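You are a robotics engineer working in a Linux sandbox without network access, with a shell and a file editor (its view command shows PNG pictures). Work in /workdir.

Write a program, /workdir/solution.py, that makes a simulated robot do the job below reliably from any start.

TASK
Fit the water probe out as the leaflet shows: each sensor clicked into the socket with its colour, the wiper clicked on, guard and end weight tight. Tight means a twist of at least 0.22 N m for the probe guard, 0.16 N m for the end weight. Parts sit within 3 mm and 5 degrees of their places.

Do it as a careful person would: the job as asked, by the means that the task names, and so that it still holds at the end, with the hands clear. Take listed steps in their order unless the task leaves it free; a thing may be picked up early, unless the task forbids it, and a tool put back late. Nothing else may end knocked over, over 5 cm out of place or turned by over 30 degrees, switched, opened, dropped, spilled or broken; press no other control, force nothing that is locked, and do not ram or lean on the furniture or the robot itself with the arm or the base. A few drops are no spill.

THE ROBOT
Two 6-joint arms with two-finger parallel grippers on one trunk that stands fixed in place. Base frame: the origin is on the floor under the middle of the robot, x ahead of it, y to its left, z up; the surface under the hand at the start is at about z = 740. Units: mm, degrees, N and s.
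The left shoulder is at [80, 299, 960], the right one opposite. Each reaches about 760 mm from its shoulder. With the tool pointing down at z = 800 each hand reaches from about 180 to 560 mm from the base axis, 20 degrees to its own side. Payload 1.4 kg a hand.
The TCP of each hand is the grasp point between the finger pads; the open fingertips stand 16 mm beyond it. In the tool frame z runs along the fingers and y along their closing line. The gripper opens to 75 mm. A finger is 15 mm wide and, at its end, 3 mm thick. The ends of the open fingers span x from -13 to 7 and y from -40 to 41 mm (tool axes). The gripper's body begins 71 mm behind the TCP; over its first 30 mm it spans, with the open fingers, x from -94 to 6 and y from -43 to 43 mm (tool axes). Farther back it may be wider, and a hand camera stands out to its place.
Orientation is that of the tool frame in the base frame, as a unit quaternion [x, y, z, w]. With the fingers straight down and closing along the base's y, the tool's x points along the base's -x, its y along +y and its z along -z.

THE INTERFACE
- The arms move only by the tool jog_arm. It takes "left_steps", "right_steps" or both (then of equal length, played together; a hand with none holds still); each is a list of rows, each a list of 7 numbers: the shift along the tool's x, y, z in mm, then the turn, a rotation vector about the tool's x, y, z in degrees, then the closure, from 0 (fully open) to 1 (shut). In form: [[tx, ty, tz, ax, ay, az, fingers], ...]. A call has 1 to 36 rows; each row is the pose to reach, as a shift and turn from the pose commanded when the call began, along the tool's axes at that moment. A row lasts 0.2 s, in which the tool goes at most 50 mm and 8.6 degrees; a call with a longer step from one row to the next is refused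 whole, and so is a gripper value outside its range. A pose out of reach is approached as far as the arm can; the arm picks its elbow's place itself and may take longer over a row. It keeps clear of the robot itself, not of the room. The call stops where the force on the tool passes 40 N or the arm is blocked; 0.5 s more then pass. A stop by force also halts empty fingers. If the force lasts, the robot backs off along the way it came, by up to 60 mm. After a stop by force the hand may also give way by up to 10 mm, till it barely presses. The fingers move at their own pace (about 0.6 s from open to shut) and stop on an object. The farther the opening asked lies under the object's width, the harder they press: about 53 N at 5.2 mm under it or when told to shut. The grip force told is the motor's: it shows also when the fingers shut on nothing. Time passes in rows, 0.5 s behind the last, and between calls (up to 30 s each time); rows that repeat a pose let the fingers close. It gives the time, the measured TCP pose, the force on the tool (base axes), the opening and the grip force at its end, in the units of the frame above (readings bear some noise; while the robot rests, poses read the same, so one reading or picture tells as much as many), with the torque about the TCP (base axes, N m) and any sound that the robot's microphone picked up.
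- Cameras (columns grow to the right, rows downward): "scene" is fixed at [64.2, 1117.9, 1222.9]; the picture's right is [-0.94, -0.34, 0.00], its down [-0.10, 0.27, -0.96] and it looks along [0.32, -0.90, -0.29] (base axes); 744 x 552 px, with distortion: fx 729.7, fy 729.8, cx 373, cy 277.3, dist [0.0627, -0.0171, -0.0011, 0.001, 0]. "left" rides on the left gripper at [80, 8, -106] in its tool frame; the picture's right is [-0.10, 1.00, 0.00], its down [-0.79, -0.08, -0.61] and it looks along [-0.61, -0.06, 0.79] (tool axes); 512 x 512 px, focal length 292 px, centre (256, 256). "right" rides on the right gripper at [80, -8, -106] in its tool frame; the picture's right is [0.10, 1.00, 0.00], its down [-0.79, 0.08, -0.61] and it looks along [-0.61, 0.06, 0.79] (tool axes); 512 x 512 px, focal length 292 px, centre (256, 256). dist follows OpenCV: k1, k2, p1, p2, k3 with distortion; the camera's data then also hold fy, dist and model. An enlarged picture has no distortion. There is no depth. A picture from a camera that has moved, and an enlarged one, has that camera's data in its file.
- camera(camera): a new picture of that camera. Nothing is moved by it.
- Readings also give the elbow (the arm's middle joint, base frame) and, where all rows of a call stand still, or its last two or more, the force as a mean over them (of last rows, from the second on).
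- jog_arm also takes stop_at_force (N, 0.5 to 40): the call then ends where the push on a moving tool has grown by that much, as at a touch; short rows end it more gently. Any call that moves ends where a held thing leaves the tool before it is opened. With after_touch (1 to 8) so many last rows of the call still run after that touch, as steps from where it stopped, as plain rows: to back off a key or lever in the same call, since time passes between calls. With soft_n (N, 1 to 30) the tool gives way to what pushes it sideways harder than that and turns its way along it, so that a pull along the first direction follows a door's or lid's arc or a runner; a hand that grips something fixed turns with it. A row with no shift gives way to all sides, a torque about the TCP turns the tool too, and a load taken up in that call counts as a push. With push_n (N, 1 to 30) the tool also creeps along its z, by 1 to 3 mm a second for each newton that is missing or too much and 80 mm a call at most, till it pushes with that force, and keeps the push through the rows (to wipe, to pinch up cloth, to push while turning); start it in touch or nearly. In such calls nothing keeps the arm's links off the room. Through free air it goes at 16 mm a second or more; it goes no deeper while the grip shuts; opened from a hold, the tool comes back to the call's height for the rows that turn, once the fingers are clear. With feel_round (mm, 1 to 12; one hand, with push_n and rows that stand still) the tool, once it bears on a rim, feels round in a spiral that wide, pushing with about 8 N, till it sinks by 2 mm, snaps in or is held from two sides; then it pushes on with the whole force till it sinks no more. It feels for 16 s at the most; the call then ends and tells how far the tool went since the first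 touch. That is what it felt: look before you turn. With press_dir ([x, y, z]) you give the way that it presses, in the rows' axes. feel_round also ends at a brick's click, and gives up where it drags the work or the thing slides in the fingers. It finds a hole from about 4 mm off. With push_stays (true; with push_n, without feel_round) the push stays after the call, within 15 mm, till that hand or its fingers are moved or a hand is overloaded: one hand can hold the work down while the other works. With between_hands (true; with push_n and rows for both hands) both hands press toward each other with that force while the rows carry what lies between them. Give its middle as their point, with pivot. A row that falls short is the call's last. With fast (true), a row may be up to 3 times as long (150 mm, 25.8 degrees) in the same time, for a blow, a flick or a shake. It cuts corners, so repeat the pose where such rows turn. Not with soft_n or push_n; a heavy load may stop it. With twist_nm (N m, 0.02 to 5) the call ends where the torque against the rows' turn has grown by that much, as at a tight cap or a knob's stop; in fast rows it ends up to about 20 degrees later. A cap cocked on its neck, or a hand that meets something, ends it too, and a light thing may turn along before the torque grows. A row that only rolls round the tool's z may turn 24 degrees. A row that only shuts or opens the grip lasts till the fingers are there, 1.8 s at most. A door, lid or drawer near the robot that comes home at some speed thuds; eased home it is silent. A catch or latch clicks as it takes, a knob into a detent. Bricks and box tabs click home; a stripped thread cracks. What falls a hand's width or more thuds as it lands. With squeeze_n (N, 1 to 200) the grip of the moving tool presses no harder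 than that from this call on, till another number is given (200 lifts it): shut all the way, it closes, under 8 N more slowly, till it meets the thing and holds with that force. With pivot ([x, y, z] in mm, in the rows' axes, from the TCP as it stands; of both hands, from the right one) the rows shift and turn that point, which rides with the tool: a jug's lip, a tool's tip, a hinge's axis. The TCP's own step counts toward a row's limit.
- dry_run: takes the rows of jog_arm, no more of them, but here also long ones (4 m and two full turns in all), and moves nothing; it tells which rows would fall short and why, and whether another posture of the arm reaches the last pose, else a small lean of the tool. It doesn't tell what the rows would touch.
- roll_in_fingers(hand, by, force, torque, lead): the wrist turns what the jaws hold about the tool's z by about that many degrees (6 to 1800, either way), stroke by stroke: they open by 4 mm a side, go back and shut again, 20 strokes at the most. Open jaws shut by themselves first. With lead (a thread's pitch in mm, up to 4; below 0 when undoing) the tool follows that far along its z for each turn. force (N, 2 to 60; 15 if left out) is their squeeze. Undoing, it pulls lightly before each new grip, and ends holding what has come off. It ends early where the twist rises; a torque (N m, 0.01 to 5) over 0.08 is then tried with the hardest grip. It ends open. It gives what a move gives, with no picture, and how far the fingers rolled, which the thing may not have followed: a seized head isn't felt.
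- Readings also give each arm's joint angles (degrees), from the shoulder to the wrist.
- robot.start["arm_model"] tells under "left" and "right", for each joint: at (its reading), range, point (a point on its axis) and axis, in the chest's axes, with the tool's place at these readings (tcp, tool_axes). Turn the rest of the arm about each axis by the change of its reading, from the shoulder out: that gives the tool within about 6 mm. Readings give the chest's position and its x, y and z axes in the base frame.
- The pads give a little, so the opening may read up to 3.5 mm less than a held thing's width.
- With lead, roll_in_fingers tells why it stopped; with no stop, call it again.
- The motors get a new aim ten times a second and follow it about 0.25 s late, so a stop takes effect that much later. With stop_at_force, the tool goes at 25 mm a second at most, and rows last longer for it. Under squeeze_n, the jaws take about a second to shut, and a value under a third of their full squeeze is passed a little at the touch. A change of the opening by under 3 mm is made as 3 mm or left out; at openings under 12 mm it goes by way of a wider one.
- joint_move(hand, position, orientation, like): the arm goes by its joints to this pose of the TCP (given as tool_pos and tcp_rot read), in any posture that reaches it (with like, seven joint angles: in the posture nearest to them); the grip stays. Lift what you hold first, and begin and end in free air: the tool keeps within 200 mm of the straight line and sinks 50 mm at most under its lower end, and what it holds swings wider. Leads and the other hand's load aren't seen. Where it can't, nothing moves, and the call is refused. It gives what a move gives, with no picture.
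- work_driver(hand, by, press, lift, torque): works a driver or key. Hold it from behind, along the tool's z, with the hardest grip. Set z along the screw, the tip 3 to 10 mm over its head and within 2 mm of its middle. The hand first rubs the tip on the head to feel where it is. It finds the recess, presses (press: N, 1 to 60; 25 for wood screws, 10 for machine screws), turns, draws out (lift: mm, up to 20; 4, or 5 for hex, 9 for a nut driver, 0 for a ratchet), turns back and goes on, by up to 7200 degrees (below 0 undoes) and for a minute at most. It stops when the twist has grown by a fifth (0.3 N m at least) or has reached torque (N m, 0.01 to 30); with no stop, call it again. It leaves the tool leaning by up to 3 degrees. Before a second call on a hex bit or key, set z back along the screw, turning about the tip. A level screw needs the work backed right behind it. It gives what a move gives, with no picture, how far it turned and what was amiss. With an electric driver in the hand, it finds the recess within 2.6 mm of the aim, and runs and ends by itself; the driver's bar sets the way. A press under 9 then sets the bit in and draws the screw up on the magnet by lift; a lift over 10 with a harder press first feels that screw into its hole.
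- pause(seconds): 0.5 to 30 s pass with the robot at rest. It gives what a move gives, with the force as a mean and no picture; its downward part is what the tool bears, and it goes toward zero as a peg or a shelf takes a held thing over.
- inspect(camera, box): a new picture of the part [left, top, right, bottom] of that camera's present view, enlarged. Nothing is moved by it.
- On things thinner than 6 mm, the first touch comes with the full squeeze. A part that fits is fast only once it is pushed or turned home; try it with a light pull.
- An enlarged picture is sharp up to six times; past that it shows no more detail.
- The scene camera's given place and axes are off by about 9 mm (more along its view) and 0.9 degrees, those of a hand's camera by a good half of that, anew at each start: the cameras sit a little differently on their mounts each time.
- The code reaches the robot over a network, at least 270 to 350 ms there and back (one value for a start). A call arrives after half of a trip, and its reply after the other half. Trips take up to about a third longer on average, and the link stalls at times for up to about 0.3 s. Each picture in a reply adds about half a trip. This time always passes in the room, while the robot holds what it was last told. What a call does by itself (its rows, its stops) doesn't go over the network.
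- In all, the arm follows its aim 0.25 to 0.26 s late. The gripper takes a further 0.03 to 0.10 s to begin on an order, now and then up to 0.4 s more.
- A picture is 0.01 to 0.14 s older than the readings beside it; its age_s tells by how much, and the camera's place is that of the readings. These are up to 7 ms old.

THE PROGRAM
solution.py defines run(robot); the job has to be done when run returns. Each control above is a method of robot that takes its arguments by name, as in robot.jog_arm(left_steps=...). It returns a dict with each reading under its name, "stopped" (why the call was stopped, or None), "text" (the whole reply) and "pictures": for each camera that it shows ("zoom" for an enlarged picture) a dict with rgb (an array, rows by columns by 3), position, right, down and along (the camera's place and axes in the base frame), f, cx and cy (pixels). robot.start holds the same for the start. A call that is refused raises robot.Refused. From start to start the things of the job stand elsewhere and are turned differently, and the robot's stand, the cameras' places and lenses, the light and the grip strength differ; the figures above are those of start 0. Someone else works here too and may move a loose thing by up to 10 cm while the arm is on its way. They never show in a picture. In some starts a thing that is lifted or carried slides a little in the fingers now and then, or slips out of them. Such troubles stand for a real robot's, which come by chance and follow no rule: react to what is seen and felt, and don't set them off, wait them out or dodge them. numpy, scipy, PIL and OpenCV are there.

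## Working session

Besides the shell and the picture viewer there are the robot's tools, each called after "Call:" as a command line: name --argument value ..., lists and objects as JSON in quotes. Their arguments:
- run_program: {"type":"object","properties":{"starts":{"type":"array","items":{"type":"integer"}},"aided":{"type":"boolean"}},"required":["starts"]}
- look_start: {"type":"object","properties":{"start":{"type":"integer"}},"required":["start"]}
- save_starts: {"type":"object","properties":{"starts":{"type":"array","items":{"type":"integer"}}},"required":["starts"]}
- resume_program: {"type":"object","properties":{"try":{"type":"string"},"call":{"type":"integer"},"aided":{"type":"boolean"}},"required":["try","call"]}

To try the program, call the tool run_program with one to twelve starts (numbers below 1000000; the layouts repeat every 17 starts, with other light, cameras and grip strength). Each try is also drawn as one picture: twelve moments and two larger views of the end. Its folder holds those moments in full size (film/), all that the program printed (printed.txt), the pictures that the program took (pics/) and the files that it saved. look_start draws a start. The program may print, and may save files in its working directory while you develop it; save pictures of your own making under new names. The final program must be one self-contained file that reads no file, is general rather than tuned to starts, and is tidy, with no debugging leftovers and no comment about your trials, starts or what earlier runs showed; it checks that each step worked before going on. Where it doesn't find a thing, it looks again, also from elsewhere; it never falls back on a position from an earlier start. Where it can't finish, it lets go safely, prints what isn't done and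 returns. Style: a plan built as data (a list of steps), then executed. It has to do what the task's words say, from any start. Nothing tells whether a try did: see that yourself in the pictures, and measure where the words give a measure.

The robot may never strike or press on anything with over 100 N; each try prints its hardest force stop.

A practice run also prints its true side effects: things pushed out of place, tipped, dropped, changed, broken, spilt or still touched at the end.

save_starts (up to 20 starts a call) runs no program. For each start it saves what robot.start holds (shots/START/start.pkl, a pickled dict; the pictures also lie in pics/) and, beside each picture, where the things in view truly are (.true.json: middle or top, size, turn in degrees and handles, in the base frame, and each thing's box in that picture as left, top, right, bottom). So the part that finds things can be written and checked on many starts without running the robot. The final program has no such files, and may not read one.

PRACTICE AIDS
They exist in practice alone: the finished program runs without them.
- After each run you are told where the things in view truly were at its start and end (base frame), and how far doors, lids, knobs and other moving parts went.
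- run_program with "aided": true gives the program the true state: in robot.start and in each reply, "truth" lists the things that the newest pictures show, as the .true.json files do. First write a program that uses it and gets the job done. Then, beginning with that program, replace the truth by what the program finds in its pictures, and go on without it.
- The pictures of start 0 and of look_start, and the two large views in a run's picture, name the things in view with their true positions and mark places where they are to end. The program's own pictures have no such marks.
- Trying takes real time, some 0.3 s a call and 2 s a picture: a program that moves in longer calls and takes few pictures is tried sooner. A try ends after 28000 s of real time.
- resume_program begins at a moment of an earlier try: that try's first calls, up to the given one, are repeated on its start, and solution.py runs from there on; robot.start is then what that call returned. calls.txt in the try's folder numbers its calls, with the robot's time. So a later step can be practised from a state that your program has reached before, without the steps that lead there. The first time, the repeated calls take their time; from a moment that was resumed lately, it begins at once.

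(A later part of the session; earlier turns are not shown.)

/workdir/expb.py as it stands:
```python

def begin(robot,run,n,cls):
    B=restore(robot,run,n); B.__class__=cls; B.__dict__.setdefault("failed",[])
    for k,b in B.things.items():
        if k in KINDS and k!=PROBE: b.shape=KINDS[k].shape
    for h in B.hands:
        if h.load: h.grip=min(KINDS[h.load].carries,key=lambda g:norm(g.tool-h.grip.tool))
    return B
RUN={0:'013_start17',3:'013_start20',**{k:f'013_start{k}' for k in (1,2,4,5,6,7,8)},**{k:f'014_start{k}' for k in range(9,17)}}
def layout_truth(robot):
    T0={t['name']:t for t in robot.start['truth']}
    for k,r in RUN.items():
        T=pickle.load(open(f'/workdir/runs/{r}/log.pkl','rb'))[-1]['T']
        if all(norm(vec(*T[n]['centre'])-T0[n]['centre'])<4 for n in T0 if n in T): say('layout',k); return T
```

```bash
cd /workdir && cat t_ck.py && cat mk.sh && cat sub.py && cat exp0.py && cat sy.sh && cat verdict.py | head -60
```

```text
"""load a checkpoint offline: B=load('056_start37',384)"""
import glob,sys,os
os.makedirs('/tmp/ckw',exist_ok=True); os.chdir('/tmp/ckw')
src=''.join(open(f).read() for f in sorted(glob.glob('/workdir/src/[a-l]_*.py')))+open('/workdir/devhooks.py').read()+open('/workdir/expb.py').read()
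exec(compile(src,'all','exec'),globals())
def load(run,n): return begin(object(),run,n,Fitter)
def logged(run,n,tag=None):
    e=[e for e in pickle.load(open(f'/workdir/runs/{run}/log.pkl','rb')) if e['n']==n and tag in(None,e['tag'])][0]
    rgb=cv2.imdecode(e['jpg'],1)[...,::-1]; P=e['pose']
    v=View(dict(rgb=rgb,f=e['f'],cx=e['centre'][0]+.5,cy=e['centre'][1]+.5,position=P[:3,3],right=P[:3,0],down=P[:3,1],along=P[:3,2]))
    v.blockers=[Body(finger_shape(round(e['gap'])),e['tool'])]
    return v,e
import json
from PIL import Image
class Replay:
    """robot stub that answers inspect calls from a run's folder"""
    def __init__(s,run,B):
        s.run,s.B=run,B; s.C={c['n']:c for c in pickle.load(open(f'/workdir/runs/{run}/calls.pkl','rb'))}
    def at(s,n):
        s.n=n; k=max(k for k,c in s.C.items() if k<n and 'left_tool_pos' in c['reply']); s.B.link.reading=s.C[k]['reply']; s.B.link.robot=s
    def inspect(s,camera,box):
        F=sorted(glob.glob(f'/workdir/runs/{s.run}/pics/*_zoom.json'),key=lambda f:int(f.split('/')[-1].split('_')[0])); I=[k for k,c in s.C.items() if c['control']=='inspect']; assert len(F)==len(I),(len(F),len(I))
        p=F[I.index(s.n)][:-5]; d=json.load(open(p+'.json')); d['rgb']=np.array(Image.open(p+'.png').convert('RGB')); s.n+=1
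        return dict(pictures=dict(zoom=d),text='')
def wides(run):
    return [(c['n'],c['args']['camera']) for c in pickle.load(open(f'/workdir/runs/{run}/calls.pkl','rb')) if c['control']=='inspect' and c['args']['box']==[0,0,256,256]]
#!/bin/bash
# mk.sh upto exp.py [run call]
cd /workdir; cat src/[a-$1]_*.py devhooks.py expb.py $2 > solution.py
if [ -n "$3" ]; then echo "RESUME=('$3',$4)" >> solution.py; else echo "RESUME=None" >> solution.py; fi
python3 -m py_compile solution.py
import os
def sub(f,a,b):
    f='/workdir/'+f if os.path.exists('/workdir/'+f) else f'/workdir/src/{f}.py'
    s=open(f).read(); assert s.count(a)==1,(f,a,s.count(a)); open(f,'w').write(s.replace(a,b))
#!/bin/bash
# sy.sh run [pattern]: non-motion lines
grep -v '^\[[0-9]*\]   [lr] t' /workdir/runs/$1/say.txt | grep -E "${2:-.}" | cut -c1-${3:-170}
"""per-run verdict from the last truth logged (aided dev runs)"""
import sys,glob,re
for d in sorted(sum((glob.glob(f'/workdir/runs/{p}_*') for p in sys.argv[1:]),[])):
    s=open(d+'/say.txt').read(); p=open(d+'/printed.txt').read().strip().split('\n')
    low=re.findall(r'lowered (\S+) (\S+)',s); circ=sum(r!='0' for _,r in low)
    print(d[14:],'| circles',circ,'pulls',s.count('] pull'),'presses',len(re.findall(r'\] press 4 ',s)),'pop',len(re.findall(r'\bpop',s)),'thud',s.count('thud'),'|',' / '.join(p)[:230])
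```

```bash
cd /workdir && cat src/d_vision.py src/e_arm.py
```

```text
# ------------------------------------------------------------------ fitting shapes to pictures

class Body:
    """A shape at a pose. slack gives how far a fit may shift (mm) and turn (degrees) it, as a
    6 x 6 covariance in base axes; a body without slack stays where it is."""

    def __init__(self, shape, at, slack=None):
        self.shape, self.pose, self.slack = shape, at.copy(), slack


def slack(shift, turn, axes=np.eye(3)):
    both = np.kron(np.eye(2), axes)
    return both @ np.diag(np.r_[np.ones(3) * shift, np.ones(3) * turn] ** 2) @ both.T


def sample(image, pixels):
    at = pixels.astype(np.float32)
    return cv2.remap(image, at[..., 0], at[..., 1], cv2.INTER_LINEAR, borderMode=cv2.BORDER_REPLICATE)


class View:
    """A picture without distortion, with the camera's pose and the bodies that may hide things in it."""

    def __init__(self, picture):
        self.f, self.centre = picture["f"], vec(picture["cx"], picture["cy"]) - 0.5
        rgb = np.ascontiguousarray(picture["rgb"], np.uint8)
        if picture.get("dist") is not None:
            ideal = np.array([[self.f, 0, self.centre[0]], [0, self.f, self.centre[1]], [0, 0, 1]])
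            real = ideal.copy()
            real[1, 1] = picture.get("fy", self.f)
            rgb = cv2.undistort(rgb, real, vec(*picture["dist"]), None, ideal)
        axes = np.column_stack([picture["right"], picture["down"], picture["along"]])
        self.pose = pose(picture["position"], Rotation.from_matrix(axes).as_matrix())
        self.rgb, self.size = rgb, vec(rgb.shape[1], rgb.shape[0])
        self.tone = np.sqrt(rgb.astype(np.float32) + 4) * 12
        self.blockers, self._blurred = [], {}

    @property
    def eye(self):
        return self.pose[:3, 3]

    def blurred(self, sigma):
        sigma = max(round(sigma * 2) / 2, 0.8)
        if sigma not in self._blurred:
            self._blurred[sigma] = cv2.GaussianBlur(self.tone, (0, 0), sigma)
        return self._blurred[sigma]

    def paint(self, cue):
        """For each pixel, from 0 to 1, whether it has the cue's colour, taking the table's as neutral."""
        tint = self.rgb / np.median(self.rgb[::4, ::4].reshape(-1, 3), axis=0).clip(20)
        level = tint.mean(2)
        if cue is DARK:
            return np.clip((0.78 - level) / 0.2, 0, 1).astype(np.float32)
        chroma = (tint - level[..., None]) / (level[..., None] + 0.15)
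        amount = chroma @ cue
        pure = amount > 0.88 * np.linalg.norm(chroma, axis=2)
        return (pure * np.clip((amount - 0.15) / 0.15, 0, 1)).astype(np.float32)

    def roughness(self, pixels):
        return abs(sample(self.blurred(1), pixels[None]) - sample(self.blurred(2.5), pixels[None]))[0].max(1)

    def is_blank(self, body):
        """Whether the picture shows no edges where the body has none."""
        points = apply(body.pose, np.reshape(body.shape.blank, (-1, 3)))
        points = points[~self.hidden(points, [body])]
        return not len(points) or np.percentile(self.roughness(self.project(points)), 85) < 2.5

    def shows_brass(self, body):
        """Whether what is in sight of the body's brass has that colour in the picture."""
        points, pixels, normal, cues = self.outline(body)
        inner = (pixels + 2.5 * normal * self.f / self.depth(points)[:, None])[cues @ CUES["yellow"] > 0.99]
        return len(inner) < 8 or sample(self.paint(CUES["yellow"]), inner[None]).mean() > 0.3

    def like_table(self, pixels):
        """Whether the picture is even around each pixel, and about as bright as most of it is."""
        rough = np.max([self.roughness(pixels + step) for step in itertools.product((-4, 0, 4), repeat=2)], axis=0)
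        level = sample(self.tone, pixels[None])[0].mean(1) / np.median(self.tone[::4, ::4])
        return (rough < 3) & (abs(level - 1) < 0.15)

    def depth(self, points):
        return (np.asarray(points) - self.eye) @ self.pose[:3, 2]

    def project(self, points):
        local = apply(inv(self.pose), points)
        return self.centre + self.f * local[..., :2] / np.maximum(local[..., 2:], 1)

    def contains(self, pixels, border=3):
        return ((pixels > border) & (pixels < self.size - 1 - border)).all(-1)

    def hidden(self, points, bodies=()):
        hidden = np.zeros(len(points), bool)
        for body in [*self.blockers, *bodies]:
            back = inv(body.pose)
            hidden |= body.shape.hides(apply(back, self.eye), apply(back, points), 0.6)
        return hidden

    def outline(self, body, others=(), whole=False):
        """The body's visible edge points: place, pixel, the picture's direction to the inner side, and cue.
        whole keeps those too that are outside the picture or behind other things."""
        rows, seen = body.shape.edges(apply(inv(body.pose), self.eye))
        rows = rows[seen]
        points, axes = apply(body.pose, rows[:, :3]), body.pose[:3, :3]
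        pixels = self.project(points)
        tangent = self.project(points + 0.1 * rows[:, 3:6] @ axes.T) - pixels
        inner = self.project(points + 0.1 * rows[:, 6:9] @ axes.T) - pixels
        length = np.maximum(np.linalg.norm(tangent, axis=1, keepdims=True), 1e-9)
        normal = tangent[:, ::-1] * [1, -1] / length
        normal *= np.where((normal * inner).sum(1, keepdims=True) < 0, -1, 1)
        depth = self.depth(points)
        keep = (depth > 20) & (length[:, 0] * depth > 0.015 * self.f)
        if not whole:
            keep &= self.contains(pixels) & ~self.hidden(points, [other for other in others if other is not body])
        return points[keep], pixels[keep], normal[keep], rows[keep, 9:]

    def contrast(self, pixels, normal, cues, reach):
        """How strong an edge there is at each offset along each normal."""
        step = max(0.5, reach / 12)
        offsets = np.arange(-np.ceil(reach / step) - 2, np.ceil(reach / step) + 3) * step
        sigma = max(step, 0.8)
        grid = pixels[:, None] + offsets[None, :, None] * normal[:, None]
        profile = np.mean([sample(self.blurred(sigma), grid + aside * normal[:, None, ::-1] * [1, -1])
                           for aside in (-2 * sigma, 0, 2 * sigma)], axis=0)
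        slope = (profile[:, 2:] - profile[:, :-2]) * (1.25 * np.hypot(sigma, 0.8) / step)
        strength = np.where(cues.any(1)[:, None], np.einsum("nkc,nc->nk", slope, cues).clip(0),
                            np.linalg.norm(slope, axis=2))
        return offsets[1:-1], strength

    def match(self, pixels, normal, cues, reach):
        """The offset of the likeliest edge along each normal, and how far it can be trusted."""
        offsets, strength = self.contrast(pixels, normal, cues, reach)
        before, here, after = strength[:, :-2], strength[:, 1:-1], strength[:, 2:]
        trust = np.where((here > before) & (here >= after), here ** 2 / (here ** 2 + 14 ** 2), 0)
        best = (trust * np.exp(-0.7 * (offsets[1:-1] / reach) ** 2)).argmax(1)
        pick = np.arange(len(best)), best
        bend = np.minimum(before[pick] - 2 * here[pick] + after[pick], -1e-6)
        fine = np.clip(0.5 * (before[pick] - after[pick]) / bend, -0.5, 0.5)
        return offsets[1:-1][best] + fine * (offsets[1] - offsets[0]), trust[pick]

    def agreement(self, body, others=(), within=0.5):
        """The share of the body's outline that the picture shows, and the number of points tried."""
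        points, pixels, normal, cues = self.outline(body, others)
        if len(points) < 8:
            return 0.0, len(points)
        reach = max(1.2, within * self.f / np.median(self.depth(points)))
        offset, trust = self.match(pixels, normal, cues, 1.5 * reach)
        return float(np.mean((abs(offset) < reach) & (trust > 0.2))), len(points)


def nudged(at, change):
    return shifted(turned(at, change[3:], at[:3, 3]), change[:3])


def fit(view, body, reaches):
    """Moves the body, within its slack, till its outline lies on the picture's edges.
    Each round looks for edges within the next reach (mm)."""
    prior, moved = np.linalg.inv(body.slack), np.zeros(6)
    for reach in reaches:
        points, pixels, normal, cues = view.outline(body)
        if len(points) < 4:
            return
        depth = view.depth(points)
        span = max(2.0, reach * view.f / np.median(depth))
        offsets, trust = view.match(pixels, normal, cues, span)
        slant = -(normal * (pixels - view.centre)).sum(1) / view.f
        pull = np.column_stack([normal, slant]) @ view.pose[:3, :3].T * (view.f / depth)[:, None]
        rows = np.hstack([pull, np.radians(np.cross(points - body.pose[:3, 3], pull))])
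        change = np.zeros(6)
        for width in (1.0, 0.6, 0.35, 0.25, 0.2):
            weight = trust / (1 + ((offsets - rows @ change) / (width * span)) ** 2) ** 2 / (0.4 * span) ** 2
            weighted = rows.T * weight
            change = np.linalg.solve(prior + weighted @ rows, weighted @ offsets - prior @ moved)
        moved += change
        body.pose = nudged(body.pose, change)


def slide(view, body, radius, others=()):
    """The sideways shift of the body, within radius (mm), at which its outline suits the picture best."""
    points, pixels, normal, cues = view.outline(body, others)
    if len(points) < 8:
        return np.zeros(3)
    depth = np.median(view.depth(points))
    span = radius * view.f / depth
    step = max(1.0, span / 28)
    shifts = np.mgrid[-28:29, -28:29].reshape(2, -1).T * span / 28
    some = slice(None, None, 1 + len(points) // 160)
    scores = edge_score(view, pixels[None, some] + shifts[:, None], normal[None, some], cues[some], step).mean(1)
    best = shifts[(scores * np.exp(-0.15 * (shifts ** 2).sum(1) / span ** 2)).argmax()]
    return view.pose[:3, :2] @ best * depth / view.f


def edge_score(view, pixels, normal, cues, sigma):
    """The edge strength, from 0 to 1, for each trial (first axis) under each of its points (second axis)."""
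    sigma = max(sigma, 1.0)
    sides = [sample(view.blurred(sigma), pixels + 1.5 * sigma * aside)
             for aside in (normal, -normal, normal[..., ::-1] * [1, -1], normal[..., ::-1] * [-1, 1])]
    across, lengthwise = sides[0] - sides[1], sides[2] - sides[3]
    strength = np.where(cues.any(-1), (across * cues).sum(-1), np.linalg.norm(across, axis=-1))
    strength = (strength - np.linalg.norm(lengthwise, axis=-1)).clip(0)
    return strength / (strength + 12) * view.contains(pixels)


def settle(view, body, radius, others=(), depths=(0,)):
    """Finds the body within radius (mm) of its pose, trying each of the depths. Returns the agreement."""
    fixed = [Body(other.shape, other.pose) for other in others]
    ray, seen = unit(body.pose[:3, 3] - view.eye), copy.copy(view)
    seen.blockers = view.blockers + fixed
    starts = [shifted(body.pose, depth * ray) for depth in depths]
    starts = [shifted(at, slide(view, Body(body.shape, at), radius, fixed)) for at in starts]
    trials = []
    for at in starts + [body.pose] * (radius < 7):
        trial = Body(body.shape, at, body.slack)
        fit(seen, trial, [r for r in (4, 3, 2.2, 1.5, 1, 0.7, 0.5, 0.4) if r < max(1.6, radius / 3)])
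        trials.append((seen.agreement(trial)[0], trial.pose))
    score, body.pose = max(trials, key=lambda trial: trial[0])
    return score


def scan(view, shape, rests, middle, radius, grain, cue=None):
    """Poses with their scores, the likeliest first, of a shape that lies on the table within radius (mm) of middle,
    in one of the rest poses. With a cue, only the outline of the patches of that colour counts."""
    cell = 12 * grain
    steps = np.arange(-np.ceil(radius / cell - 0.5), np.ceil(radius / cell - 0.5) + 1) * cell
    shifts = np.array([(x, y, 0) for x in range(-6, 6) for y in range(-6, 6)]) * grain
    paint = None if cue is None else cv2.GaussianBlur(view.paint(cue), (0, 0), 0.3 * grain * view.f / 500)
    found = []
    for spot in (vec(middle[0] + x, middle[1] + y, 0) for x in steps for y in steps
                 if np.hypot(x, y) < radius + cell / 2):
        centre = spot + UP * TABLE
        scale = view.f / max(view.depth(centre), 1)
        if view.depth(centre) < 60 or not view.contains(view.project(centre), -cell * scale):
            continue
        for rest in rests:
            at = shifted(rest, spot)
            points, _, normal, cues = view.outline(Body(shape, at), whole=True)
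            chosen = np.ones(len(points), bool) if cue is None or cue is DARK else cues @ cue > 0.99
            if cue is DARK:
                beyond = view.eye + 3 * (points - 3 * normal @ view.pose[:3, :2].T - view.eye)
                chosen &= ~shape.hides(apply(inv(at), view.eye), apply(inv(at), beyond), 0)
            chosen = np.flatnonzero(chosen)[::1 + chosen.sum() // 56]
            if len(chosen) < 8 or len(points) < 0.25 * shape.count():
                continue
            trials = view.project(points[chosen] + shifts[:, None])
            if cue is None:
                values = edge_score(view, trials, normal[None, chosen], cues[chosen], 0.5 * grain * scale)
            else:
                aside = 0.6 * grain * scale * normal[chosen]
                inner = sample(paint, trials + aside) * view.contains(trials)
                if inner.max() < 0.3:
                    break
                values = inner - sample(paint, trials - aside) * view.contains(trials)
            best = values.mean(1).argmax()
            shown = ~view.hidden(points[chosen] + shifts[best])
            found.append((float((values[best] * shown).mean()), shifted(at, shifts[best])))
    tried = []
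    for score, at in sorted(found, key=lambda trial: -trial[0]):
        centre = apply(at, shape.skin().mean(0))
        if all(norm(centre - other) > 4 * grain for other in tried):
            tried.append(centre)
            yield score, at

# ------------------------------------------------------------------ arms

UPPER_ARM, FOREARM, WRIST_LINK = 264.0, 252.2, 74.0
WRIST_IN_TOOL = vec(-44, 0, -166)
STIFFNESS = vec(6, 6.9, 6, 0.35, 0.25, 0.16)
OFFSET_SPREAD = vec(0.3, 0.8, 1, 2.5, 2.5, 2.5, 10, 10)


def arm_base(side):
    return vec(60, 300 * side, 960)


def arm_posture(side, tools, offsets=np.zeros(6)):
    """For each tool pose, how many degrees the joints keep from their limits (below 0: out of reach),
    and the places of shoulder, elbow, wrist pitch joint and wrist."""
    def dot(a, b):
        return (a * b).sum(1)

    tools = np.reshape(tools, (-1, 4, 4))
    wrist, fingers = tools[:, :3, :3] @ WRIST_IN_TOOL + tools[:, :3, 3], tools[:, :3, 2]
    out = (wrist - arm_base(side)) * (1, 1, 0)
    out /= np.linalg.norm(out, axis=1, keepdims=True)
    across = np.cross(UP, out)
    yaw = np.arcsin(dot(fingers, across).clip(-0.9999, 0.9999))
    link = (fingers - np.sin(yaw)[:, None] * across) / np.cos(yaw)[:, None]
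    level_x = np.cross(across, link)
    roll = np.arctan2(dot(np.cross(level_x, tools[:, :3, 0]), fingers), dot(level_x, tools[:, :3, 0]))
    shoulder, joint = arm_base(side) + 20 * out, wrist - WRIST_LINK * link
    span, rise = dot(joint - shoulder, out), (joint - shoulder)[:, 2]
    cosine = (span ** 2 + rise ** 2 - UPPER_ARM ** 2 - FOREARM ** 2) / (2 * UPPER_ARM * FOREARM)
    bend = np.arccos(cosine.clip(-1, 1))
    lean = np.arctan2(span, rise) - np.arctan2(FOREARM * np.sin(bend), UPPER_ARM + FOREARM * np.cos(bend))
    elbow = shoulder + UPPER_ARM * (out * np.sin(lean)[:, None] + UP * np.cos(lean)[:, None])
    pitch = np.arctan2(dot(link, out), link[:, 2]) - lean - bend
    azimuth, lean, bend, pitch, yaw, roll = np.degrees([np.arctan2(out[:, 1], out[:, 0]), lean, bend, pitch, yaw, roll])
    spare = np.array([120 - abs(azimuth), lean + 45, np.minimum(bend - 12, 157 - bend),
                      88 - abs(wrap(pitch - 13.76)), 80 - abs(yaw), 118 - abs(roll)]) - abs(offsets[:6, None])
    return np.minimum(spare.min(0), 1000 * (1 - cosine) - 12), (shoulder, elbow, joint, wrist)


def joint_lines(side, tool):
    """A point on each joint's axis, and the axes, from the shoulder out."""
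    shoulder, elbow, joint, wrist = (place[0] for place in arm_posture(side, tool)[1])
    across = unit(np.cross(UP, shoulder - arm_base(side)))
    return (np.array([arm_base(side), shoulder, elbow, joint, wrist, wrist]),
            np.array([UP, across, across, across, np.cross(unit(wrist - joint), across), tool[:3, 2]]))


def jacobian(side, tool, point):
    """How a point that rides with the tool shifts (mm) and turns (degrees) for a degree of each joint."""
    places, axes = joint_lines(side, tool)
    return np.hstack([np.radians(np.cross(axes, point - places)), axes]).T


def give(side, tool, force):
    """How the command has to lead the tool (shift and turn) for the soft joints to push with this force."""
    moves = jacobian(side, tool, tool[:3, 3])
    return moves @ (np.degrees(moves[:3].T @ force) / 1000 / STIFFNESS)


class Trouble(Exception):
    """A step did not work out."""


class Hand:
    """One arm with its gripper and camera. offsets are what the joints and the base's x and y truly have more
    than they read; mount corrects the camera's place on the fingers; aim is the commanded pose; load names what the
    fingers hold, origin is where it stood, held its pose in the tool frame, taken what that was at first, and width
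    the opening that it left them."""

    def __init__(self, link, name):
        self.link, self.name, self.side = link, name, 1 if name == "left" else -1
        self.closure, self.mount, self.offsets = 0.0, np.eye(4), np.zeros(8)
        self.aim, self.sightings = self.tool, []
        self.load, self.grip, self.width = None, None, 0
        self.origin = self.held = self.taken = None

    def read(self, key):
        return self.link.reading[f"{self.name}_{key}"]

    @property
    def tool_as_read(self):
        return pose(self.read("tool_pos"), Rotation.from_quat(self.read("tcp_rot")).as_matrix())

    @property
    def tool(self):
        return self.truly(self.tool_as_read)

    def truly(self, tool):
        for place, axis, offset in reversed([*zip(*joint_lines(self.side, tool), self.offsets)]):
            tool = turned(tool, offset * axis, place)
        return shifted(tool, (*self.offsets[6:], 0))

    def as_read(self, tool):
        read = tool
        for _ in range(3):
            read = read @ inv(self.truly(read)) @ tool
        return read

    @property
    def gap(self):
        return self.read("finger_gap")

    @property
    def force(self):
        return vec(*self.read("wrist_force"))

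    @property
    def load_pose(self):
        return self.tool @ self.held

    def height_over(self, seat):
        return (inv(seat) @ self.load_pose)[2, 3]

    def off(self, seat):
        """How far the load is beside its seat's axis, at its foot or its middle, and how far above the seat."""
        foot, middle = apply(inv(seat) @ self.load_pose, [(0, 0, 0), KINDS[self.load].middle * UP])
        return max(norm(foot[:2]), norm(middle[:2]) - 2), foot[2]

    def twist_about(self, point):
        """The torque (N m) on the tool about the vertical through the point."""
        return self.read("wrist_torque")[2] + np.cross(self.tool[:3, 3] - point, self.force)[2] / 1000

    def send(self, path, **options):
        """One call through these commanded poses. Returns why it ended short, or None."""
        back = inv(self.as_read(self.aim))
        steps = [back @ self.as_read(goal) for goal in path]
        rows = [[float(x) for x in (*step[:3, 3], *rotvec_of(step), self.closure)] for step in steps]
        reply = self.link.call("jog_arm", **{f"{self.name}_steps": rows}, **options)
        stopped = reply["stopped"] or ("out of reach" if "out of reach" in reply["text"] else None)
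        self.aim = self.tool if stopped else path[-1]
        if self.load and self.gap < 0.6 * self.width:
            name, self.load = self.load, None
            raise Trouble(f"the {name} slipped out of the fingers")
        return stopped

    def move(self, *goals, stride=30, turn=7, rest=0, **options):
        """Takes the command through these poses."""
        path = [step for a, b in zip((self.aim, *goals), goals) for step in line_of(a, b, stride, turn)]
        path += path[-1:] * rest
        for first in range(0, len(path), 36):
            stopped = self.send(path[first:first + 36], **options)
            if stopped:
                return stopped
        return None

    def go(self, *goals, **options):
        """Takes the unloaded tool through these poses, making up for how it trails the command."""
        self.aim = self.tool
        return self.move(*goals, **options)

    def ease_off(self):
        """Takes the command back to the tool, which then barely presses."""
        self.move(shifted(self.tool, -1.5 * UP), stride=10)

    def set_gap(self, gap, **options):
        self.closure = float(np.clip(1 - gap / 75, 0, 1))
        return self.move(self.aim, rest=1, **options)

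    def view(self, around, border=8):
        """A picture from this hand, enlarged to the given points."""
        return self.placed(self.link.zoom(self.name, self.lens(), around, border))

    def wide_view(self):
        """The half of the picture that the fingers leave free, at twice the detail."""
        width, height = (int(x) for x in self.lens().size)
        halves = [self.link.call("inspect", camera=self.name, box=[left, 0, left + width // 2, height // 2])
                  ["pictures"]["zoom"] for left in (0, width // 2)]
        left, right = (half["rgb"].astype(float) for half in halves)
        gain = np.median((left[:, -2:] + 1) / (right[:, :2] + 1), axis=(0, 1))
        return self.placed(View({**halves[0], "rgb": np.hstack([left, right * gain]).clip(0, 255)}))

    def placed(self, view):
        lens = self.lens()
        view.pose, view.blockers = lens.pose, lens.blockers
        return view

    def lens(self, tool=None):
        """The start picture's camera, put where the camera is now or would be at this tool pose."""
        view, tool = copy.copy(self.link.first_views[self.name]), self.tool if tool is None else tool
        view.pose = tool @ self.mount @ self.link.first_mounts[self.name]
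        view.blockers = [Body(finger_shape(round(self.gap)), tool)]
        return view

    def measure_mount(self):
        """Corrects the camera's place by where it sees the fingers. Returns the agreement."""
        view = self.view(apply(self.tool, [(0, y, z) for y in (-48, 48) for z in (-35, 25)]))
        view.blockers = []
        fingers = Body(finger_shape(self.gap), self.tool, slack(8, 0.3))
        score = settle(view, fingers, 16, depths=(-18, -12, -6, 0, 6, 12, 18))
        if score > 0.6:
            self.mount = inv(fingers.pose) @ self.tool @ self.mount
        return score


class Link:
    """The robot's interface, with its latest readings."""

    def __init__(self, robot):
        self.robot, self.reading, self.sounds = robot, robot.start, ""
        self.first_views = {name: View(picture) for name, picture in robot.start["pictures"].items()}
        self.hands = [Hand(self, name) for name in ("left", "right")]
        self.first_mounts = {hand.name: inv(hand.tool) @ self.first_views[hand.name].pose for hand in self.hands}

    def call(self, control, **arguments):
        reply = getattr(self.robot, control)(**arguments)
        if "left_tool_pos" in reply:
            self.reading = reply
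            self.sounds += str(reply.get("heard", ""))
        return reply

    def heard_click(self):
        """Whether a catch was heard to take, and not to pop open since."""
        return any(sound in self.sounds.rpartition("pop")[2] for sound in ("snap", "click"))

    def heard_pop(self):
        return "pop" in self.sounds and not self.heard_click()

    def reconcile(self, hand, seen):
        """Takes one more sighting of the fixed, upright probe and finds the joint offsets that make all
        sightings agree. Returns the probe's pose."""
        hand.sightings.append((hand.tool_as_read, inv(hand.tool) @ seen))
        probe = upright((*seen[:2, 3], TABLE + PROBE_HEIGHT), azimuth_of(seen[:3, 0]))
        for _ in range(3):
            rows, errors = [], []
            for k, one in enumerate(self.hands):
                for read, relative in one.sightings:
                    at, row = one.truly(read) @ relative, np.zeros((6, 19))
                    row[:, 8 * k:8 * k + 8] = np.hstack([jacobian(one.side, one.truly(read), at[:3, 3]), np.eye(6, 2)])
                    row[[0, 1, 5], [16, 17, 18]] = -1
                    weight = np.repeat([1, 4], 3) / (0.5 + norm(relative[:3, 3]) / 200)
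                    rows.append(weight[:, None] * row)
                    errors.append(weight * np.r_[at[:3, 3] - probe[:3, 3], rotvec_of(at @ inv(probe))])
                rows.append(np.eye(19)[8 * k:8 * k + 8] / OFFSET_SPREAD[:, None])
                errors.append(one.offsets / OFFSET_SPREAD)
            change = np.linalg.lstsq(np.vstack(rows), -np.concatenate(errors), rcond=None)[0]
            probe = nudged(probe, vec(change[16], change[17], 0, 0, 0, change[18]))
            for k, one in enumerate(self.hands):
                one.offsets = one.offsets + change[8 * k:8 * k + 8]
        for one in self.hands:
            one.aim = one.tool
        return probe

    def zoom(self, camera, lens, around, border):
        pixels = lens.project(around).reshape(-1, 2)
        low, high = (np.clip(end, 0, lens.size) for end in (pixels.min(0) - border, pixels.max(0) + border))
        half = lens.size / 2 * np.clip(((high - low) / lens.size).max(), 1 / 6, 1)
        middle = np.clip((low + high) / 2, half, lens.size - half)
        window = [int(round(x)) for x in (*(middle - half), *(middle + half))]
        return View(self.call("inspect", camera=camera, box=window)["pictures"]["zoom"])
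```

```bash
cd /workdir && cat src/h_look.py src/j_handle.py src/l_main.py
```

```text
# ------------------------------------------------------------------ finding the things

def lookout(hand, turn, out=210, pitch=25):
    """A pose from which the hand's camera overlooks the table, turned outward by so many degrees."""
    return pitched(arm_base(hand.side) + out * heading(turn * hand.side) + 115 * UP, turn * hand.side, pitch)


def around(body, margin=0):
    skin = apply(body.pose, body.shape.skin())
    return np.vstack([skin + margin * way for way in (*np.eye(3), *-np.eye(3))])


def levelled(at, middle):
    """The pose turned about its middle till its axis is upright or level, whichever is nearer."""
    axis = np.sign(at[2, 2]) * UP if abs(at[2, 2]) > 0.7 else unit(at[:3, 2] * (1, 1, 0))
    return turned(at, swing(at[:3, 2], axis), apply(at, middle))


def at_height_of(at, seen, kind, view):
    """The pose seen, levelled and moved along the line of sight till it is as high as the pose at."""
    ray = view.outline(Body(kind.shape, seen))[0].mean(0) - view.eye
    return levelled(shifted(seen, apply(at - seen, kind.middle)[2] * ray / ray[2]), kind.middle)


def shows_sockets(view, at):
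    """Whether the picture shows all sockets of a probe at this pose, and their colours suit no other turn of it."""
    rings = view.project(apply(at, [[vec(*spot, 0) + 6.3 * heading(azimuth) for azimuth in range(0, 360, 30)]
                                    for spot in SOCKETS.values()]))
    tones = np.median(sample(view.tone, rings), axis=1)
    tints = tones / tones.mean(1, keepdims=True)
    cues = np.array([CUES[colour] for colour in SOCKETS])
    this, *others = (((tints - tints.mean(0)) * np.roll(cues, turns, axis=0)).sum() for turns in range(4))
    return view.contains(rings).all() and this > max(others) + 0.2


def by_plug(view, shape, middle, radius, height):
    """The likeliest poses of a rod that lies or stands this high over the table, with its brass plug within radius
    (mm) of middle."""
    rests = lying(height + 6, 12, 3, 360) + standing(height=height - 0.8)
    plugs = scan(view, plug_shape(), rests[:60:10], middle, radius, 3, CUES["yellow"])
    return [at for score, plug in itertools.islice(plugs, 2) if score > 0.3
            for _, at in itertools.islice(scan(view, shape, rests, along(plug, 6), 0, 1.2), 1)]


class Bench:
    """The two hands and what they know of the bench."""

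    def __init__(self, robot):
        self.link, self.room = Link(robot), Room({"trunk": Body(trunk_shape(), pose())})
        self.hands, self.things, self.fitted, self.failed = self.link.hands, self.room.things, [], []

    def miss(self, name):
        """Takes the thing off the list of what stands where. Returns its last pose."""
        return self.things.pop(name).pose

    def seat_of(self, name):
        return self.things[PROBE].pose @ KINDS[name].seat

    def is_on_seat(self, name, highest):
        if name not in self.things:
            return False
        off = (inv(self.seat_of(name)) @ self.things[name].pose)[:3, 3]
        return norm(off[:2]) < 3 and -2 < off[2] < highest

    def is_on_table(self, name):
        thing = self.things[name]
        return apply(thing.pose, thing.shape.skin())[:, 2].min() < TABLE + 3 and (
            name not in RODS or thing.pose[2, 2] < 0.5)

    def sunk(self, name):
        """How far the thing seems to be sunk into the table, by the errors of arm and camera."""
        thing = self.things[name]
        return UP * max(TABLE - apply(thing.pose, thing.shape.skin())[:, 2].min(), 0)

    def travel(self, hand, goal, **options):
        """Takes the tool to the goal by a free way, after parking the other hand."""
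        for other in self.hands:
            if other is not hand and norm(other.tool[:3, 3] - lookout(other, 50)[:3, 3]) > 20:
                self.drive(other, lookout(other, 50))
        self.drive(hand, goal, **options)

    def drive(self, hand, goal, **options):
        load = None if hand.load is None else apply(hand.held, KINDS[hand.load].shape.skin())
        for _ in range(3):
            gap = max(hand.gap, 75 * (1 - hand.closure))
            route = self.room.route(hand, goal, gap, load) or self.room.route(hand, goal, gap, load, margin=7)
            if route is None:
                raise Trouble(f"the {hand.name} hand finds no free way")
            if not hand.go(*route, **options):
                return
        raise Trouble(f"the {hand.name} arm is held up")

    def overviews(self):
        """Pictures of the table from one lookout after another."""
        left, right = self.hands
        for hand, *place in ((left, -35), (left, 0), (right, -35), (right, 0), (right, -25, 370, 33),
                             (left, -25, 370, 33), (left, 35), (left, 10, 370, 33), (right, 10, 370, 33),
                             (right, 30), (right, -55, 330, 33), (left, -55, 330, 33)):
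            self.travel(hand, lookout(hand, *place))
            yield hand, hand.wide_view()

    def sight_probe(self, hand, radius, depths=(0,)):
        """Looks at the probe, which also shows how the hand truly points."""
        probe = self.things[PROBE]
        seen = Body(probe.shape, probe.pose, slack(radius, radius / 6))
        view = hand.view(around(Body(KINDS[PROBE].shape, probe.pose), radius / 2))
        view.blockers += self.room.others(PROBE)
        score = settle(view, seen, radius, depths=depths)
        dump("probe", view, [seen]); say("probe", round(score, 2), seen.pose[:3, 3])  # DEV
        if score > 0.6:
            probe.pose = self.link.reconcile(hand, seen.pose)
            say("offsets", hand.offsets, probe.pose[:3, 3], azimuth_of(probe.pose[:3, 0]))  # DEV
        return score > 0.6

    def find_probe(self):
        kind, shape = KINDS[PROBE], probe_shape()
        for hand, wide in self.overviews():
            found = scan(wide, kind.shape, kind.rests, (450, 100), 600, kind.grain, kind.cue)
            for score, at in itertools.islice(found, 3):
                if score < 0.25:
                    break
                body = Body(kind.shape, at, slack(25, 4))
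                view = hand.view(around(body, 25))
                settle(view, body, 25, depths=(-45, -30, -15, 0, 15, 30, 45))
                trials = [Body(shape, body.pose @ upright((0, 0, 0), turn), slack(4, 5)) for turn in range(0, 360, 8)]
                body = max(trials, key=lambda trial: view.agreement(trial, within=1.2)[0])
                score = settle(view, body, 4)
                dump("find", view, [body]); say("find probe", round(score, 2), body.pose[:3, 3], shows_sockets(view, body.pose))  # DEV
                if score > 0.7 and shows_sockets(view, body.pose):
                    self.things[PROBE] = Body(shape, self.link.reconcile(hand, body.pose))
                    return
        raise Trouble("the probe is not to be seen")

    def get_bearings(self):
        """Finds the probe, and by it and by the fingers how each hand and its camera truly sit."""
        for hand in self.hands:
            for turn in (0, 25, -25, 50):
                self.drive(hand, lookout(hand, turn))
                if hand.measure_mount() > 0.6:
                    break
        self.find_probe()
        for hand in self.hands:
            for turn, pitch, back in ((0, 25, 200), (-35, 55, 30), (0, 40, 40), (35, 55, 30)):
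                top = self.things[PROBE].pose[:3, 3]
                azimuth = azimuth_of(top - arm_base(hand.side)) + turn
                poses = [pitched(top + 90 * UP - (back + more) * heading(azimuth), azimuth, pitch - more / 8)
                         for more in range(0, 200, 20)]
                easy = self.room.ease(hand, poses, 75) > 22
                if easy.any():
                    self.travel(hand, poses[easy.argmax()])
                    self.sight_probe(hand, 12 if len(hand.sightings) > 1 else 40, (-20, 0, 20))

    def is_clear(self, name, at, *but):
        """Whether the thing, at this pose, would keep out of the known things but these."""
        skins = [(body.shape, apply(inv(body.pose) @ at, KINDS[name].shape.skin())) for body in self.room.others(*but)]
        return all(shape.distance(skin).min() > -6 and norm(skin.mean(0) - shape.skin().mean(0)) > 22
                   for shape, skin in skins)

    def candidates(self, wide, name, fallen):
        """Places in this picture at which the thing, which may have fallen, could be."""
        kind, middle, holder = KINDS[name], self.things[PROBE].pose[:3, 3], self.things.get(HOLDER)

        def best(rests, middle, radius, is_possible):
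            found = scan(wide, kind.shape, rests, middle, radius, kind.grain, kind.cue)
            likely = itertools.takewhile(lambda trial: trial[0] > 0.22, found)
            return itertools.islice((at for _, at in likely if is_possible(at)), 2)

        def is_over_holder(at, height, limits):
            return self.is_clear(name, at, HOLDER) and (abs(along(inv(holder.pose) @ at, height))[:2] < limits).all()

        if holder and kind.stowed:
            rests = kind.stowed + leaning(kind.stowed[0]) * (fallen and name in RODS)
            yield from best(rests, holder.pose[:3, 3], 110, lambda at: is_over_holder(at, HOLE_DEPTH, (105, 9)))
        if holder and fallen and name in RODS:
            yield from (at for at in by_plug(wide, kind.shape, holder.pose[:3, 3], 160, HOLDER_HEIGHT)
                        if is_over_holder(at, kind.middle[2], (118, 31)))
            yield from (at for at in by_plug(wide, kind.shape, middle, 480, 0) if self.is_clear(name, at))
        for _, rests in itertools.groupby(kind.rests + kind.spilt * fallen, lambda at: fallen and round(at[2, 3])):
            yield from best(list(rests), middle, 480, lambda at: self.is_clear(name, at)
                            and wide.is_blank(Body(kind.shape, at)))

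    def measure(self, view, name, at, radius, tilt, doubt, enough):
        """Finds a thing within radius (mm) of this pose. With this doubt, one that lies may point the other way,
        and a rod in the holder may lean. Returns the agreement, which counts less where the share of the thing that
        shows is under enough or its brass is missing, and the pose."""
        kind = KINDS[name]
        view.blockers += self.room.others(name)

        def trial(start, tilt, weight=1):
            body = Body(kind.shape, start, slack((radius / 2, radius / 2, radius / 3), (tilt, tilt, 8)))
            settle(view, body, radius, depths=(-radius / 2, 0, radius / 2))
            share, count = view.agreement(body)
            shown = count / max(len(view.outline(body, whole=True)[0]), 1)
            if abs(apply(body.pose - at, kind.middle)[2]) > 12:
                return 0, at
            return weight * share * min(1, shown / enough) * (1 if view.shows_brass(body) else 0.6), body.pose

        trials = [trial(at, tilt)]
        if doubt and abs(at[2, 2]) < 0.5:
            trials += [trial(turned(at, (end + turn) * UP, apply(at, kind.middle)), tilt, doubt if end else 1)
                       for end in (0, 180) for turn in (-10, -5, 0, 5, 10) if end or turn]
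        elif doubt and name in RODS and trials[0][0] < 0.88:
            trials += [trial(lean, 2.5, 0.92) for lean in leaning(levelled(at, HOLE_DEPTH * UP))]
        return max(trials, key=lambda trial: trial[0])

    def confirm(self, hand, name, at):
        """Looks closely at a place where a thing may be. Returns the agreement and the pose."""
        kind = KINDS[name]
        view = hand.view(around(Body(kind.shape, at), 2 * kind.grain))
        score, seen = self.measure(view, name, at, 2.5 * kind.grain, 1, doubt=1, enough=0.5)
        rise = (apply(seen, kind.middle) - apply(at, kind.middle))[2]  # DEV
        note("confirm", view, [Body(kind.shape, seen)], hand, name, round(score, 2), apply(seen, kind.middle).round(), round(rise), true_rel(name), at=at)  # DEV
        if score < 0.5 or not view.is_blank(Body(kind.shape, seen)):
            return 0, at
        seen = at_height_of(at, seen, kind, view)
        return score * self.is_clear(name, seen, HOLDER), seen

    def search(self, names, fallen=None):
        """Looks over the table till these things are found beyond doubt, or there is nowhere left to look from."""
        best = dict.fromkeys(names, (0.55, None))
        for name in names:
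            self.things.pop(name, None)
        for hand, wide in self.overviews():
            for name in (name for name in names if name not in self.things):
                wide.blockers[1:] = self.room.others()
                for at in self.candidates(wide, name, name == fallen):
                    best[name] = max(best[name], self.confirm(hand, name, at), key=lambda trial: trial[0])
                    if best[name][0] > 0.72 and name != fallen:
                        break
                if best[name][0] > 0.72 + 0.1 * (name == fallen):
                    self.things[name] = Body(KINDS[name].shape, best[name][1])
            if all(name in self.things for name in names):
                return
        self.things.update({name: Body(KINDS[name].shape, at) for name, (_, at) in best.items() if at is not None})

    def bare_table(self):
        """Charts where the table is bare, but for the known things. Returns a test for points over it."""
        spots = np.insert(10.0 * np.indices((90, 160)).reshape(2, -1).T - (0, 800), 2, TABLE, axis=1)
        by_thing = np.any([body.shape.distance(apply(inv(body.pose), spots + 15 * UP)) < 30
                           for body in self.room.others("trunk")], axis=0)
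        votes = np.where(by_thing, 99.0, -0.5)
        for _, wide in itertools.islice(self.overviews(), 10):
            pixels = wide.project(spots)
            shown = wide.contains(pixels, 8) & (wide.depth(spots) > 50) & ~wide.hidden(spots, self.room.others())
            votes += shown * np.where(wide.like_table(pixels), 1, -1)
        bare = cv2.erode((votes > 0).reshape(90, 160).astype(np.uint8), np.ones((7, 7)), borderValue=0)
        return lambda points: sample(bare, (points[None, :, 1::-1] + (800, 0)) / 10)[0] > 0


# ------------------------------------------------------------------ picking up and putting down

TOUCH = 4.5
PINCH = 9


def fit_in_grip(view, part, at, tool, tilt=0.8):
    """Fits a part that the pads hold at about this pose. Returns the agreement, the points tried and the pose."""
    lever = np.eye(6)
    lever[:3, 3:] = np.radians(np.cross(np.eye(3), at[:3, 3] - along(tool, PINCH)).T)
    seen = Body(part.shape, at, lever @ slack((1, 0.3, 1), (tilt, 3, tilt), tool[:3, :3]) @ lever.T
                + slack(0, (0, 0, 0 if part.is_round else 3), at[:3, :3]))
    settle(view, seen, 3)
    return (*view.agreement(seen), seen.pose)


def find_in_grip(view, part, at, tool):
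    """Like fit_in_grip, for a part that may have slid and swung far from this pose."""
    pinch, trials = along(tool, PINCH), []
    shifts = np.array([(x, 0, z) for x in range(-16, 17, 2) for z in range(-10, 21, 2)]) @ tool[:3, :3].T
    for angle in range(-60, 61, 5):
        swung = turned(at, angle * tool[:3, 1], pinch)
        points, _, normal, cues = view.outline(Body(part.shape, swung))
        if len(points) >= 40:
            some, scale = slice(None, None, 1 + len(points) // 120), view.f / np.median(view.depth(points))
            pixels = view.project(points[some] + shifts[:, None])
            scores = edge_score(view, pixels, normal[None, some], cues[some], 0.7 * scale).mean(1)
            trials.append((scores.max() * len(points) ** 0.15, shifted(swung, shifts[scores.argmax()])))

    def merit(result):
        score, count, moved = *result[:2], result[2] @ inv(at)
        return (score - 0.3 - norm(apply(moved, pinch) - pinch) / 150 - norm(rotvec_of(moved)) / 500) * np.sqrt(count)

    likeliest = [swung for _, swung in sorted(trials, key=lambda trial: -trial[0])[:6]]
    return max((fit_in_grip(view, part, trial, tool, 3) for trial in (at, *likeliest)), key=merit)


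class Handler(Bench):
    """Picks parts up, carries them and lets them down."""

    def reach(self, hand, goal, within=0.8, tries=3):
        """A short move. What friction leaves undone is made up for by coming once more from the same side."""
        run_up = shifted(goal, 8 * unit((hand.tool - goal)[:3, 3]))
        for again in range(tries):
            stopped = hand.go(run_up, run_up, goal, stride=8) if again else hand.go(goal, stride=10)
            say("reach", again, (hand.tool - goal)[:3, 3])  # DEV
            if stopped or norm(hand.tool[:3, 3] - goal[:3, 3]) < within:
                return

    def lower(self, hand, goal, step=5):
        """Takes the command straight down to the goal. Ends at a touch: the tool stays behind, or the force grows."""
        hand.aim, before = hand.tool, hand.force
        while hand.aim[2, 3] > goal[2, 3] + 0.1:
            drift = (goal - hand.tool)[:3, 3] * (1, 1, 0)
            drop = min(step, hand.aim[2, 3] - goal[2, 3])
            if hand.move(shifted(hand.aim, 0.4 * drift - drop * UP), stride=4):
                return
            if hand.tool[2, 3] > hand.aim[2, 3] + TOUCH or hand.force[2] > before[2] + 15:
                return hand.ease_off()

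    def look_at(self, hand, name, radius):
        """Measures a thing anew within radius (mm) of its place. Returns whether it is there.
        The outline of a lying shaft is faint against its shadow, and does not tell its height."""
        thing = self.things[name]
        view = hand.view(around(thing, radius / 2))
        score, seen = self.measure(view, name, thing.pose, radius, 1.5, doubt=0.92 * (radius > 9), enough=0.28)
        note("look", view, [Body(thing.shape, seen)], hand, name, round(score, 2), seen[:3, 3], (seen - thing.pose)[:3, 3], rotvec_of(seen @ inv(thing.pose)), true_rel(name))  # DEV
        if name == SHAFT and abs(seen[2, 2]) < 0.5 and score > 0.35:
            score, seen = score + 0.15, at_height_of(thing.pose, seen, KINDS[name], view)
        if score > 0.55:
            thing.pose = seen
        return score > 0.55

    def view_of_load(self, hand, margin):
        view = hand.view(around(Body(KINDS[hand.load].shape, hand.load_pose), margin))
        view.blockers += self.room.others()
        return view

    def look_at_load(self, hand, view=None):
        """Measures how the load sits in the fingers. A heavy one that has slid or swung far is not held well."""
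        part, tool, view = KINDS[hand.load], hand.tool, view or self.view_of_load(hand, 0)
        score, count, seen = fit_in_grip(view, part, hand.load_pose, tool)
        if count < 40:
            return
        if score < 0.78:
            view = self.view_of_load(hand, 18)
            score, count, seen = find_in_grip(view, part, hand.load_pose, tool)
            say("wide")  # DEV
        note("load", view, [Body(part.shape, seen)], hand, hand.load, round(score, 2), (inv(tool) @ seen - hand.held)[:3, 3], rotvec_of(inv(tool) @ seen @ inv(hand.held)), count)  # DEV
        if score > 0.5:
            hand.held = inv(tool) @ seen
        shift, turn = norm((hand.held - hand.taken)[:3, 3]), norm(rotvec_of(hand.held @ inv(hand.taken)))
        if isinstance(part, Screw) and (score <= 0.5 or shift > 5 or turn > 6):
            raise Trouble(f"the {hand.load} has slid in the fingers")

    def stand_off(self, choice, name, back, lift):
        """A pose back from the grip, with a free way to it, from which the camera sees the part well."""
        hand, thing = choice.hand, self.things[name]

        def merit(stand):
            way = self.room.ease(hand, line_of(choice.tool, stand, 10, 90), choice.grip.opening)
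            lens = hand.lens(stand)
            seen = len(lens.outline(thing, self.room.others())[0]) / len(lens.outline(thing, whole=True)[0])
            return min(way.min(), 0) + min(way[-1], 15) / 15 + min(seen, 0.7) - (stand - choice.tool)[2, 3] / 300

        return max((backed(choice.tool, share * back, lift + more) for more in (0, 15, 40) for share in (1, 0.5, 0)),
                   key=merit)

    def pick(self, name, choice):
        hand, grip, part = choice.hand, choice.grip, KINDS[name]
        hand.closure = 1 - grip.opening / 75
        for radius, back, lift in ((25, 45, 60), (6, 25, 15)):
            self.travel(hand, self.stand_off(choice, name, back, lift))
            if not self.look_at(hand, name, 6 if self.is_on_seat(name, 30) else radius):
                self.miss(name)
                raise Trouble(f"the {name} is not where it was")
            sunk = self.sunk(name)
            choice = holding(self.room, hand, name, shifted(self.things[name].pose, sunk), grip, near=choice.tool)
            if choice.ease < -2.5:
                raise Trouble(f"the {name} cannot be reached")
        stand, choice.tool = hand.tool, shifted(choice.tool, -sunk)
        self.reach(hand, choice.tool)
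        if name in RODS and abs(self.things[name].pose[2, 2]) < 0.5:
            self.lower(hand, shifted(choice.tool, -12 * UP), step=3)
        hand.set_gap(0, squeeze_n=part.squeeze)
        say("gripped", hand.gap, (inv(choice.tool) @ hand.tool)[:3, 3])  # DEV
        if hand.gap < 1.5:
            hand.set_gap(grip.opening, squeeze_n=200)
            hand.go(stand)
            self.miss(name)
            raise Trouble(f"the fingers missed the {name}")
        miss = (inv(hand.tool) @ choice.tool)[:3, 3] * (1, 0, 1)
        hand.origin = self.miss(name)
        hand.held = hand.taken = shifted(inv(choice.tool) @ hand.origin, miss)
        hand.load, hand.grip, hand.width = name, grip, hand.gap
        line = hand.tool
        for lift in (12, 42):
            hand.go(shifted(line, lift * UP), stride=10)
        self.look_at_load(hand)

    def let_go(self, hand, at, opening=None):
        """Opens the fingers, leaving the load at this pose, and takes them away."""
        self.things[hand.load], hand.load = Body(KINDS[hand.load].shape, at), None
        hand.set_gap(opening or hand.grip.opening, squeeze_n=200)
        self.withdraw(hand)

    def withdraw(self, hand):
        """Takes the open fingers away from what they are next to."""
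        gap, tool = hand.gap, hand.tool
        aways = [backed(tool, back, lift) for back, lift in ((25, 20), (10, 30), (0, 30), (45, 5))]
        hand.go(max(aways, key=lambda away: self.room.ease(hand, line_of(tool, away, 10, 90), gap).round().sum()),
                stride=12)

    def put_down(self, hand, place):
        """Lets the load down on the table, in this pose."""
        goal = place @ inv(hand.held)
        self.travel(hand, shifted(goal, 40 * UP))
        with contextlib.suppress(Trouble):
            self.look_at_load(hand)
        middle = KINDS[hand.load].middle
        level = levelled(hand.load_pose, middle)
        place = shifted(level, apply(place, middle) - apply(level, middle))
        goal = place @ inv(hand.held)
        self.reach(hand, shifted(goal, 10 * UP))
        self.lower(hand, shifted(goal, -8 * UP), step=3)
        hand.ease_off()
        self.let_go(hand, place)

    def take(self, name):
        """Picks the part up so that it can be fitted, after setting it down more handily if need be."""
        for hand in self.hands:
            if hand.load == name:
                return hand
        seatings = {}
        for staged in range(3):
            at = shifted(self.things[name].pose, self.sunk(name))
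            choice = best_of(picks(self.room, self.hands, name, at, seatings), self.failed)
            if choice is None or choice.ease < HANDY and not staged and self.is_on_table(name):
                ways = stagings(self.room, self.hands, name, at, self.bare_table(), seatings)
                choice = best_of(itertools.islice(ways, 40), self.failed) or choice
            if choice is None:
                break
            say("choice", name, choice.hand.name, KINDS[name].carries.index(choice.grip), round(choice.ease), choice.goal is not None)  # DEV
            try:
                self.pick(name, choice)
            except Trouble:
                if name in self.things:
                    self.failed.append((choice.hand, choice.grip))
                raise
            if choice.goal is None:
                return choice.hand
            self.put_down(choice.hand, choice.goal)
        self.miss(name)
        raise Trouble(f"neither hand can take the {name}")


# ------------------------------------------------------------------ the job

ATTEMPTS = 6
Step = collections.namedtuple("Step", "part action")


def make_plan(probe):
    """The leaflet's steps, for the probe at this pose. Far sockets are filled before near ones."""
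    sensors = sorted(SENSORS, key=lambda name: -norm((probe @ KINDS[name].seat)[:3, 3] - arm_base(1)))
    return [Step(RING, Fitter.slip_on),
            *(Step(sensor, Fitter.click_in) for sensor in sensors),
            Step(SHAFT, Fitter.click_in),
            Step(BRUSH, Fitter.click_in),
            Step(GUARD, Fitter.screw_on),
            Step(WEIGHT, Fitter.screw_on)]


def carry_out(bench, step):
    """Does one step of the plan, taking it up again from where things stand if its checks fail."""
    for attempt in range(1, ATTEMPTS + 1):
        checkpoint(bench.link.robot, bench, step.part); say("STEP", step.part, round(_time.process_time()), bench.link.reading["t"])  # DEV
        try:
            bench.get_free()
            if step.part not in bench.things and all(hand.load != step.part for hand in bench.hands):
                bench.find_again(step.part)
            step.action(bench, step.part)
            return bench.tick_off(step.part)
        except Trouble as trouble:
            say("TROUBLE", trouble, true_rel(step.part))  # DEV
            if attempt == ATTEMPTS:
                raise
            print(f"Trying again: {trouble}.")


def run(robot):
    bench = begin(robot, *RESUME, Fitter) if RESUME else Fitter(robot)  # DEV
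    try:
        if not RESUME:  # DEV
            bench.get_bearings()
            bench.search(LOOSE)
        for step in make_plan(bench.things[PROBE].pose):
            if step.part in bench.fitted: continue  # DEV
            carry_out(bench, step)
    except (Trouble, robot.Refused) as trouble:
        print(f"Stopped: {trouble}.")
    except Exception: say(traceback.format_exc()[-900:]); print("CRASH")  # DEV
    bench.stand_back()
    left = [name for name in PARTS if name not in bench.fitted]
    print(f"Not done: {', '.join(left)}." if left else "The probe is fitted out.")
    save_log()  # DEV
```

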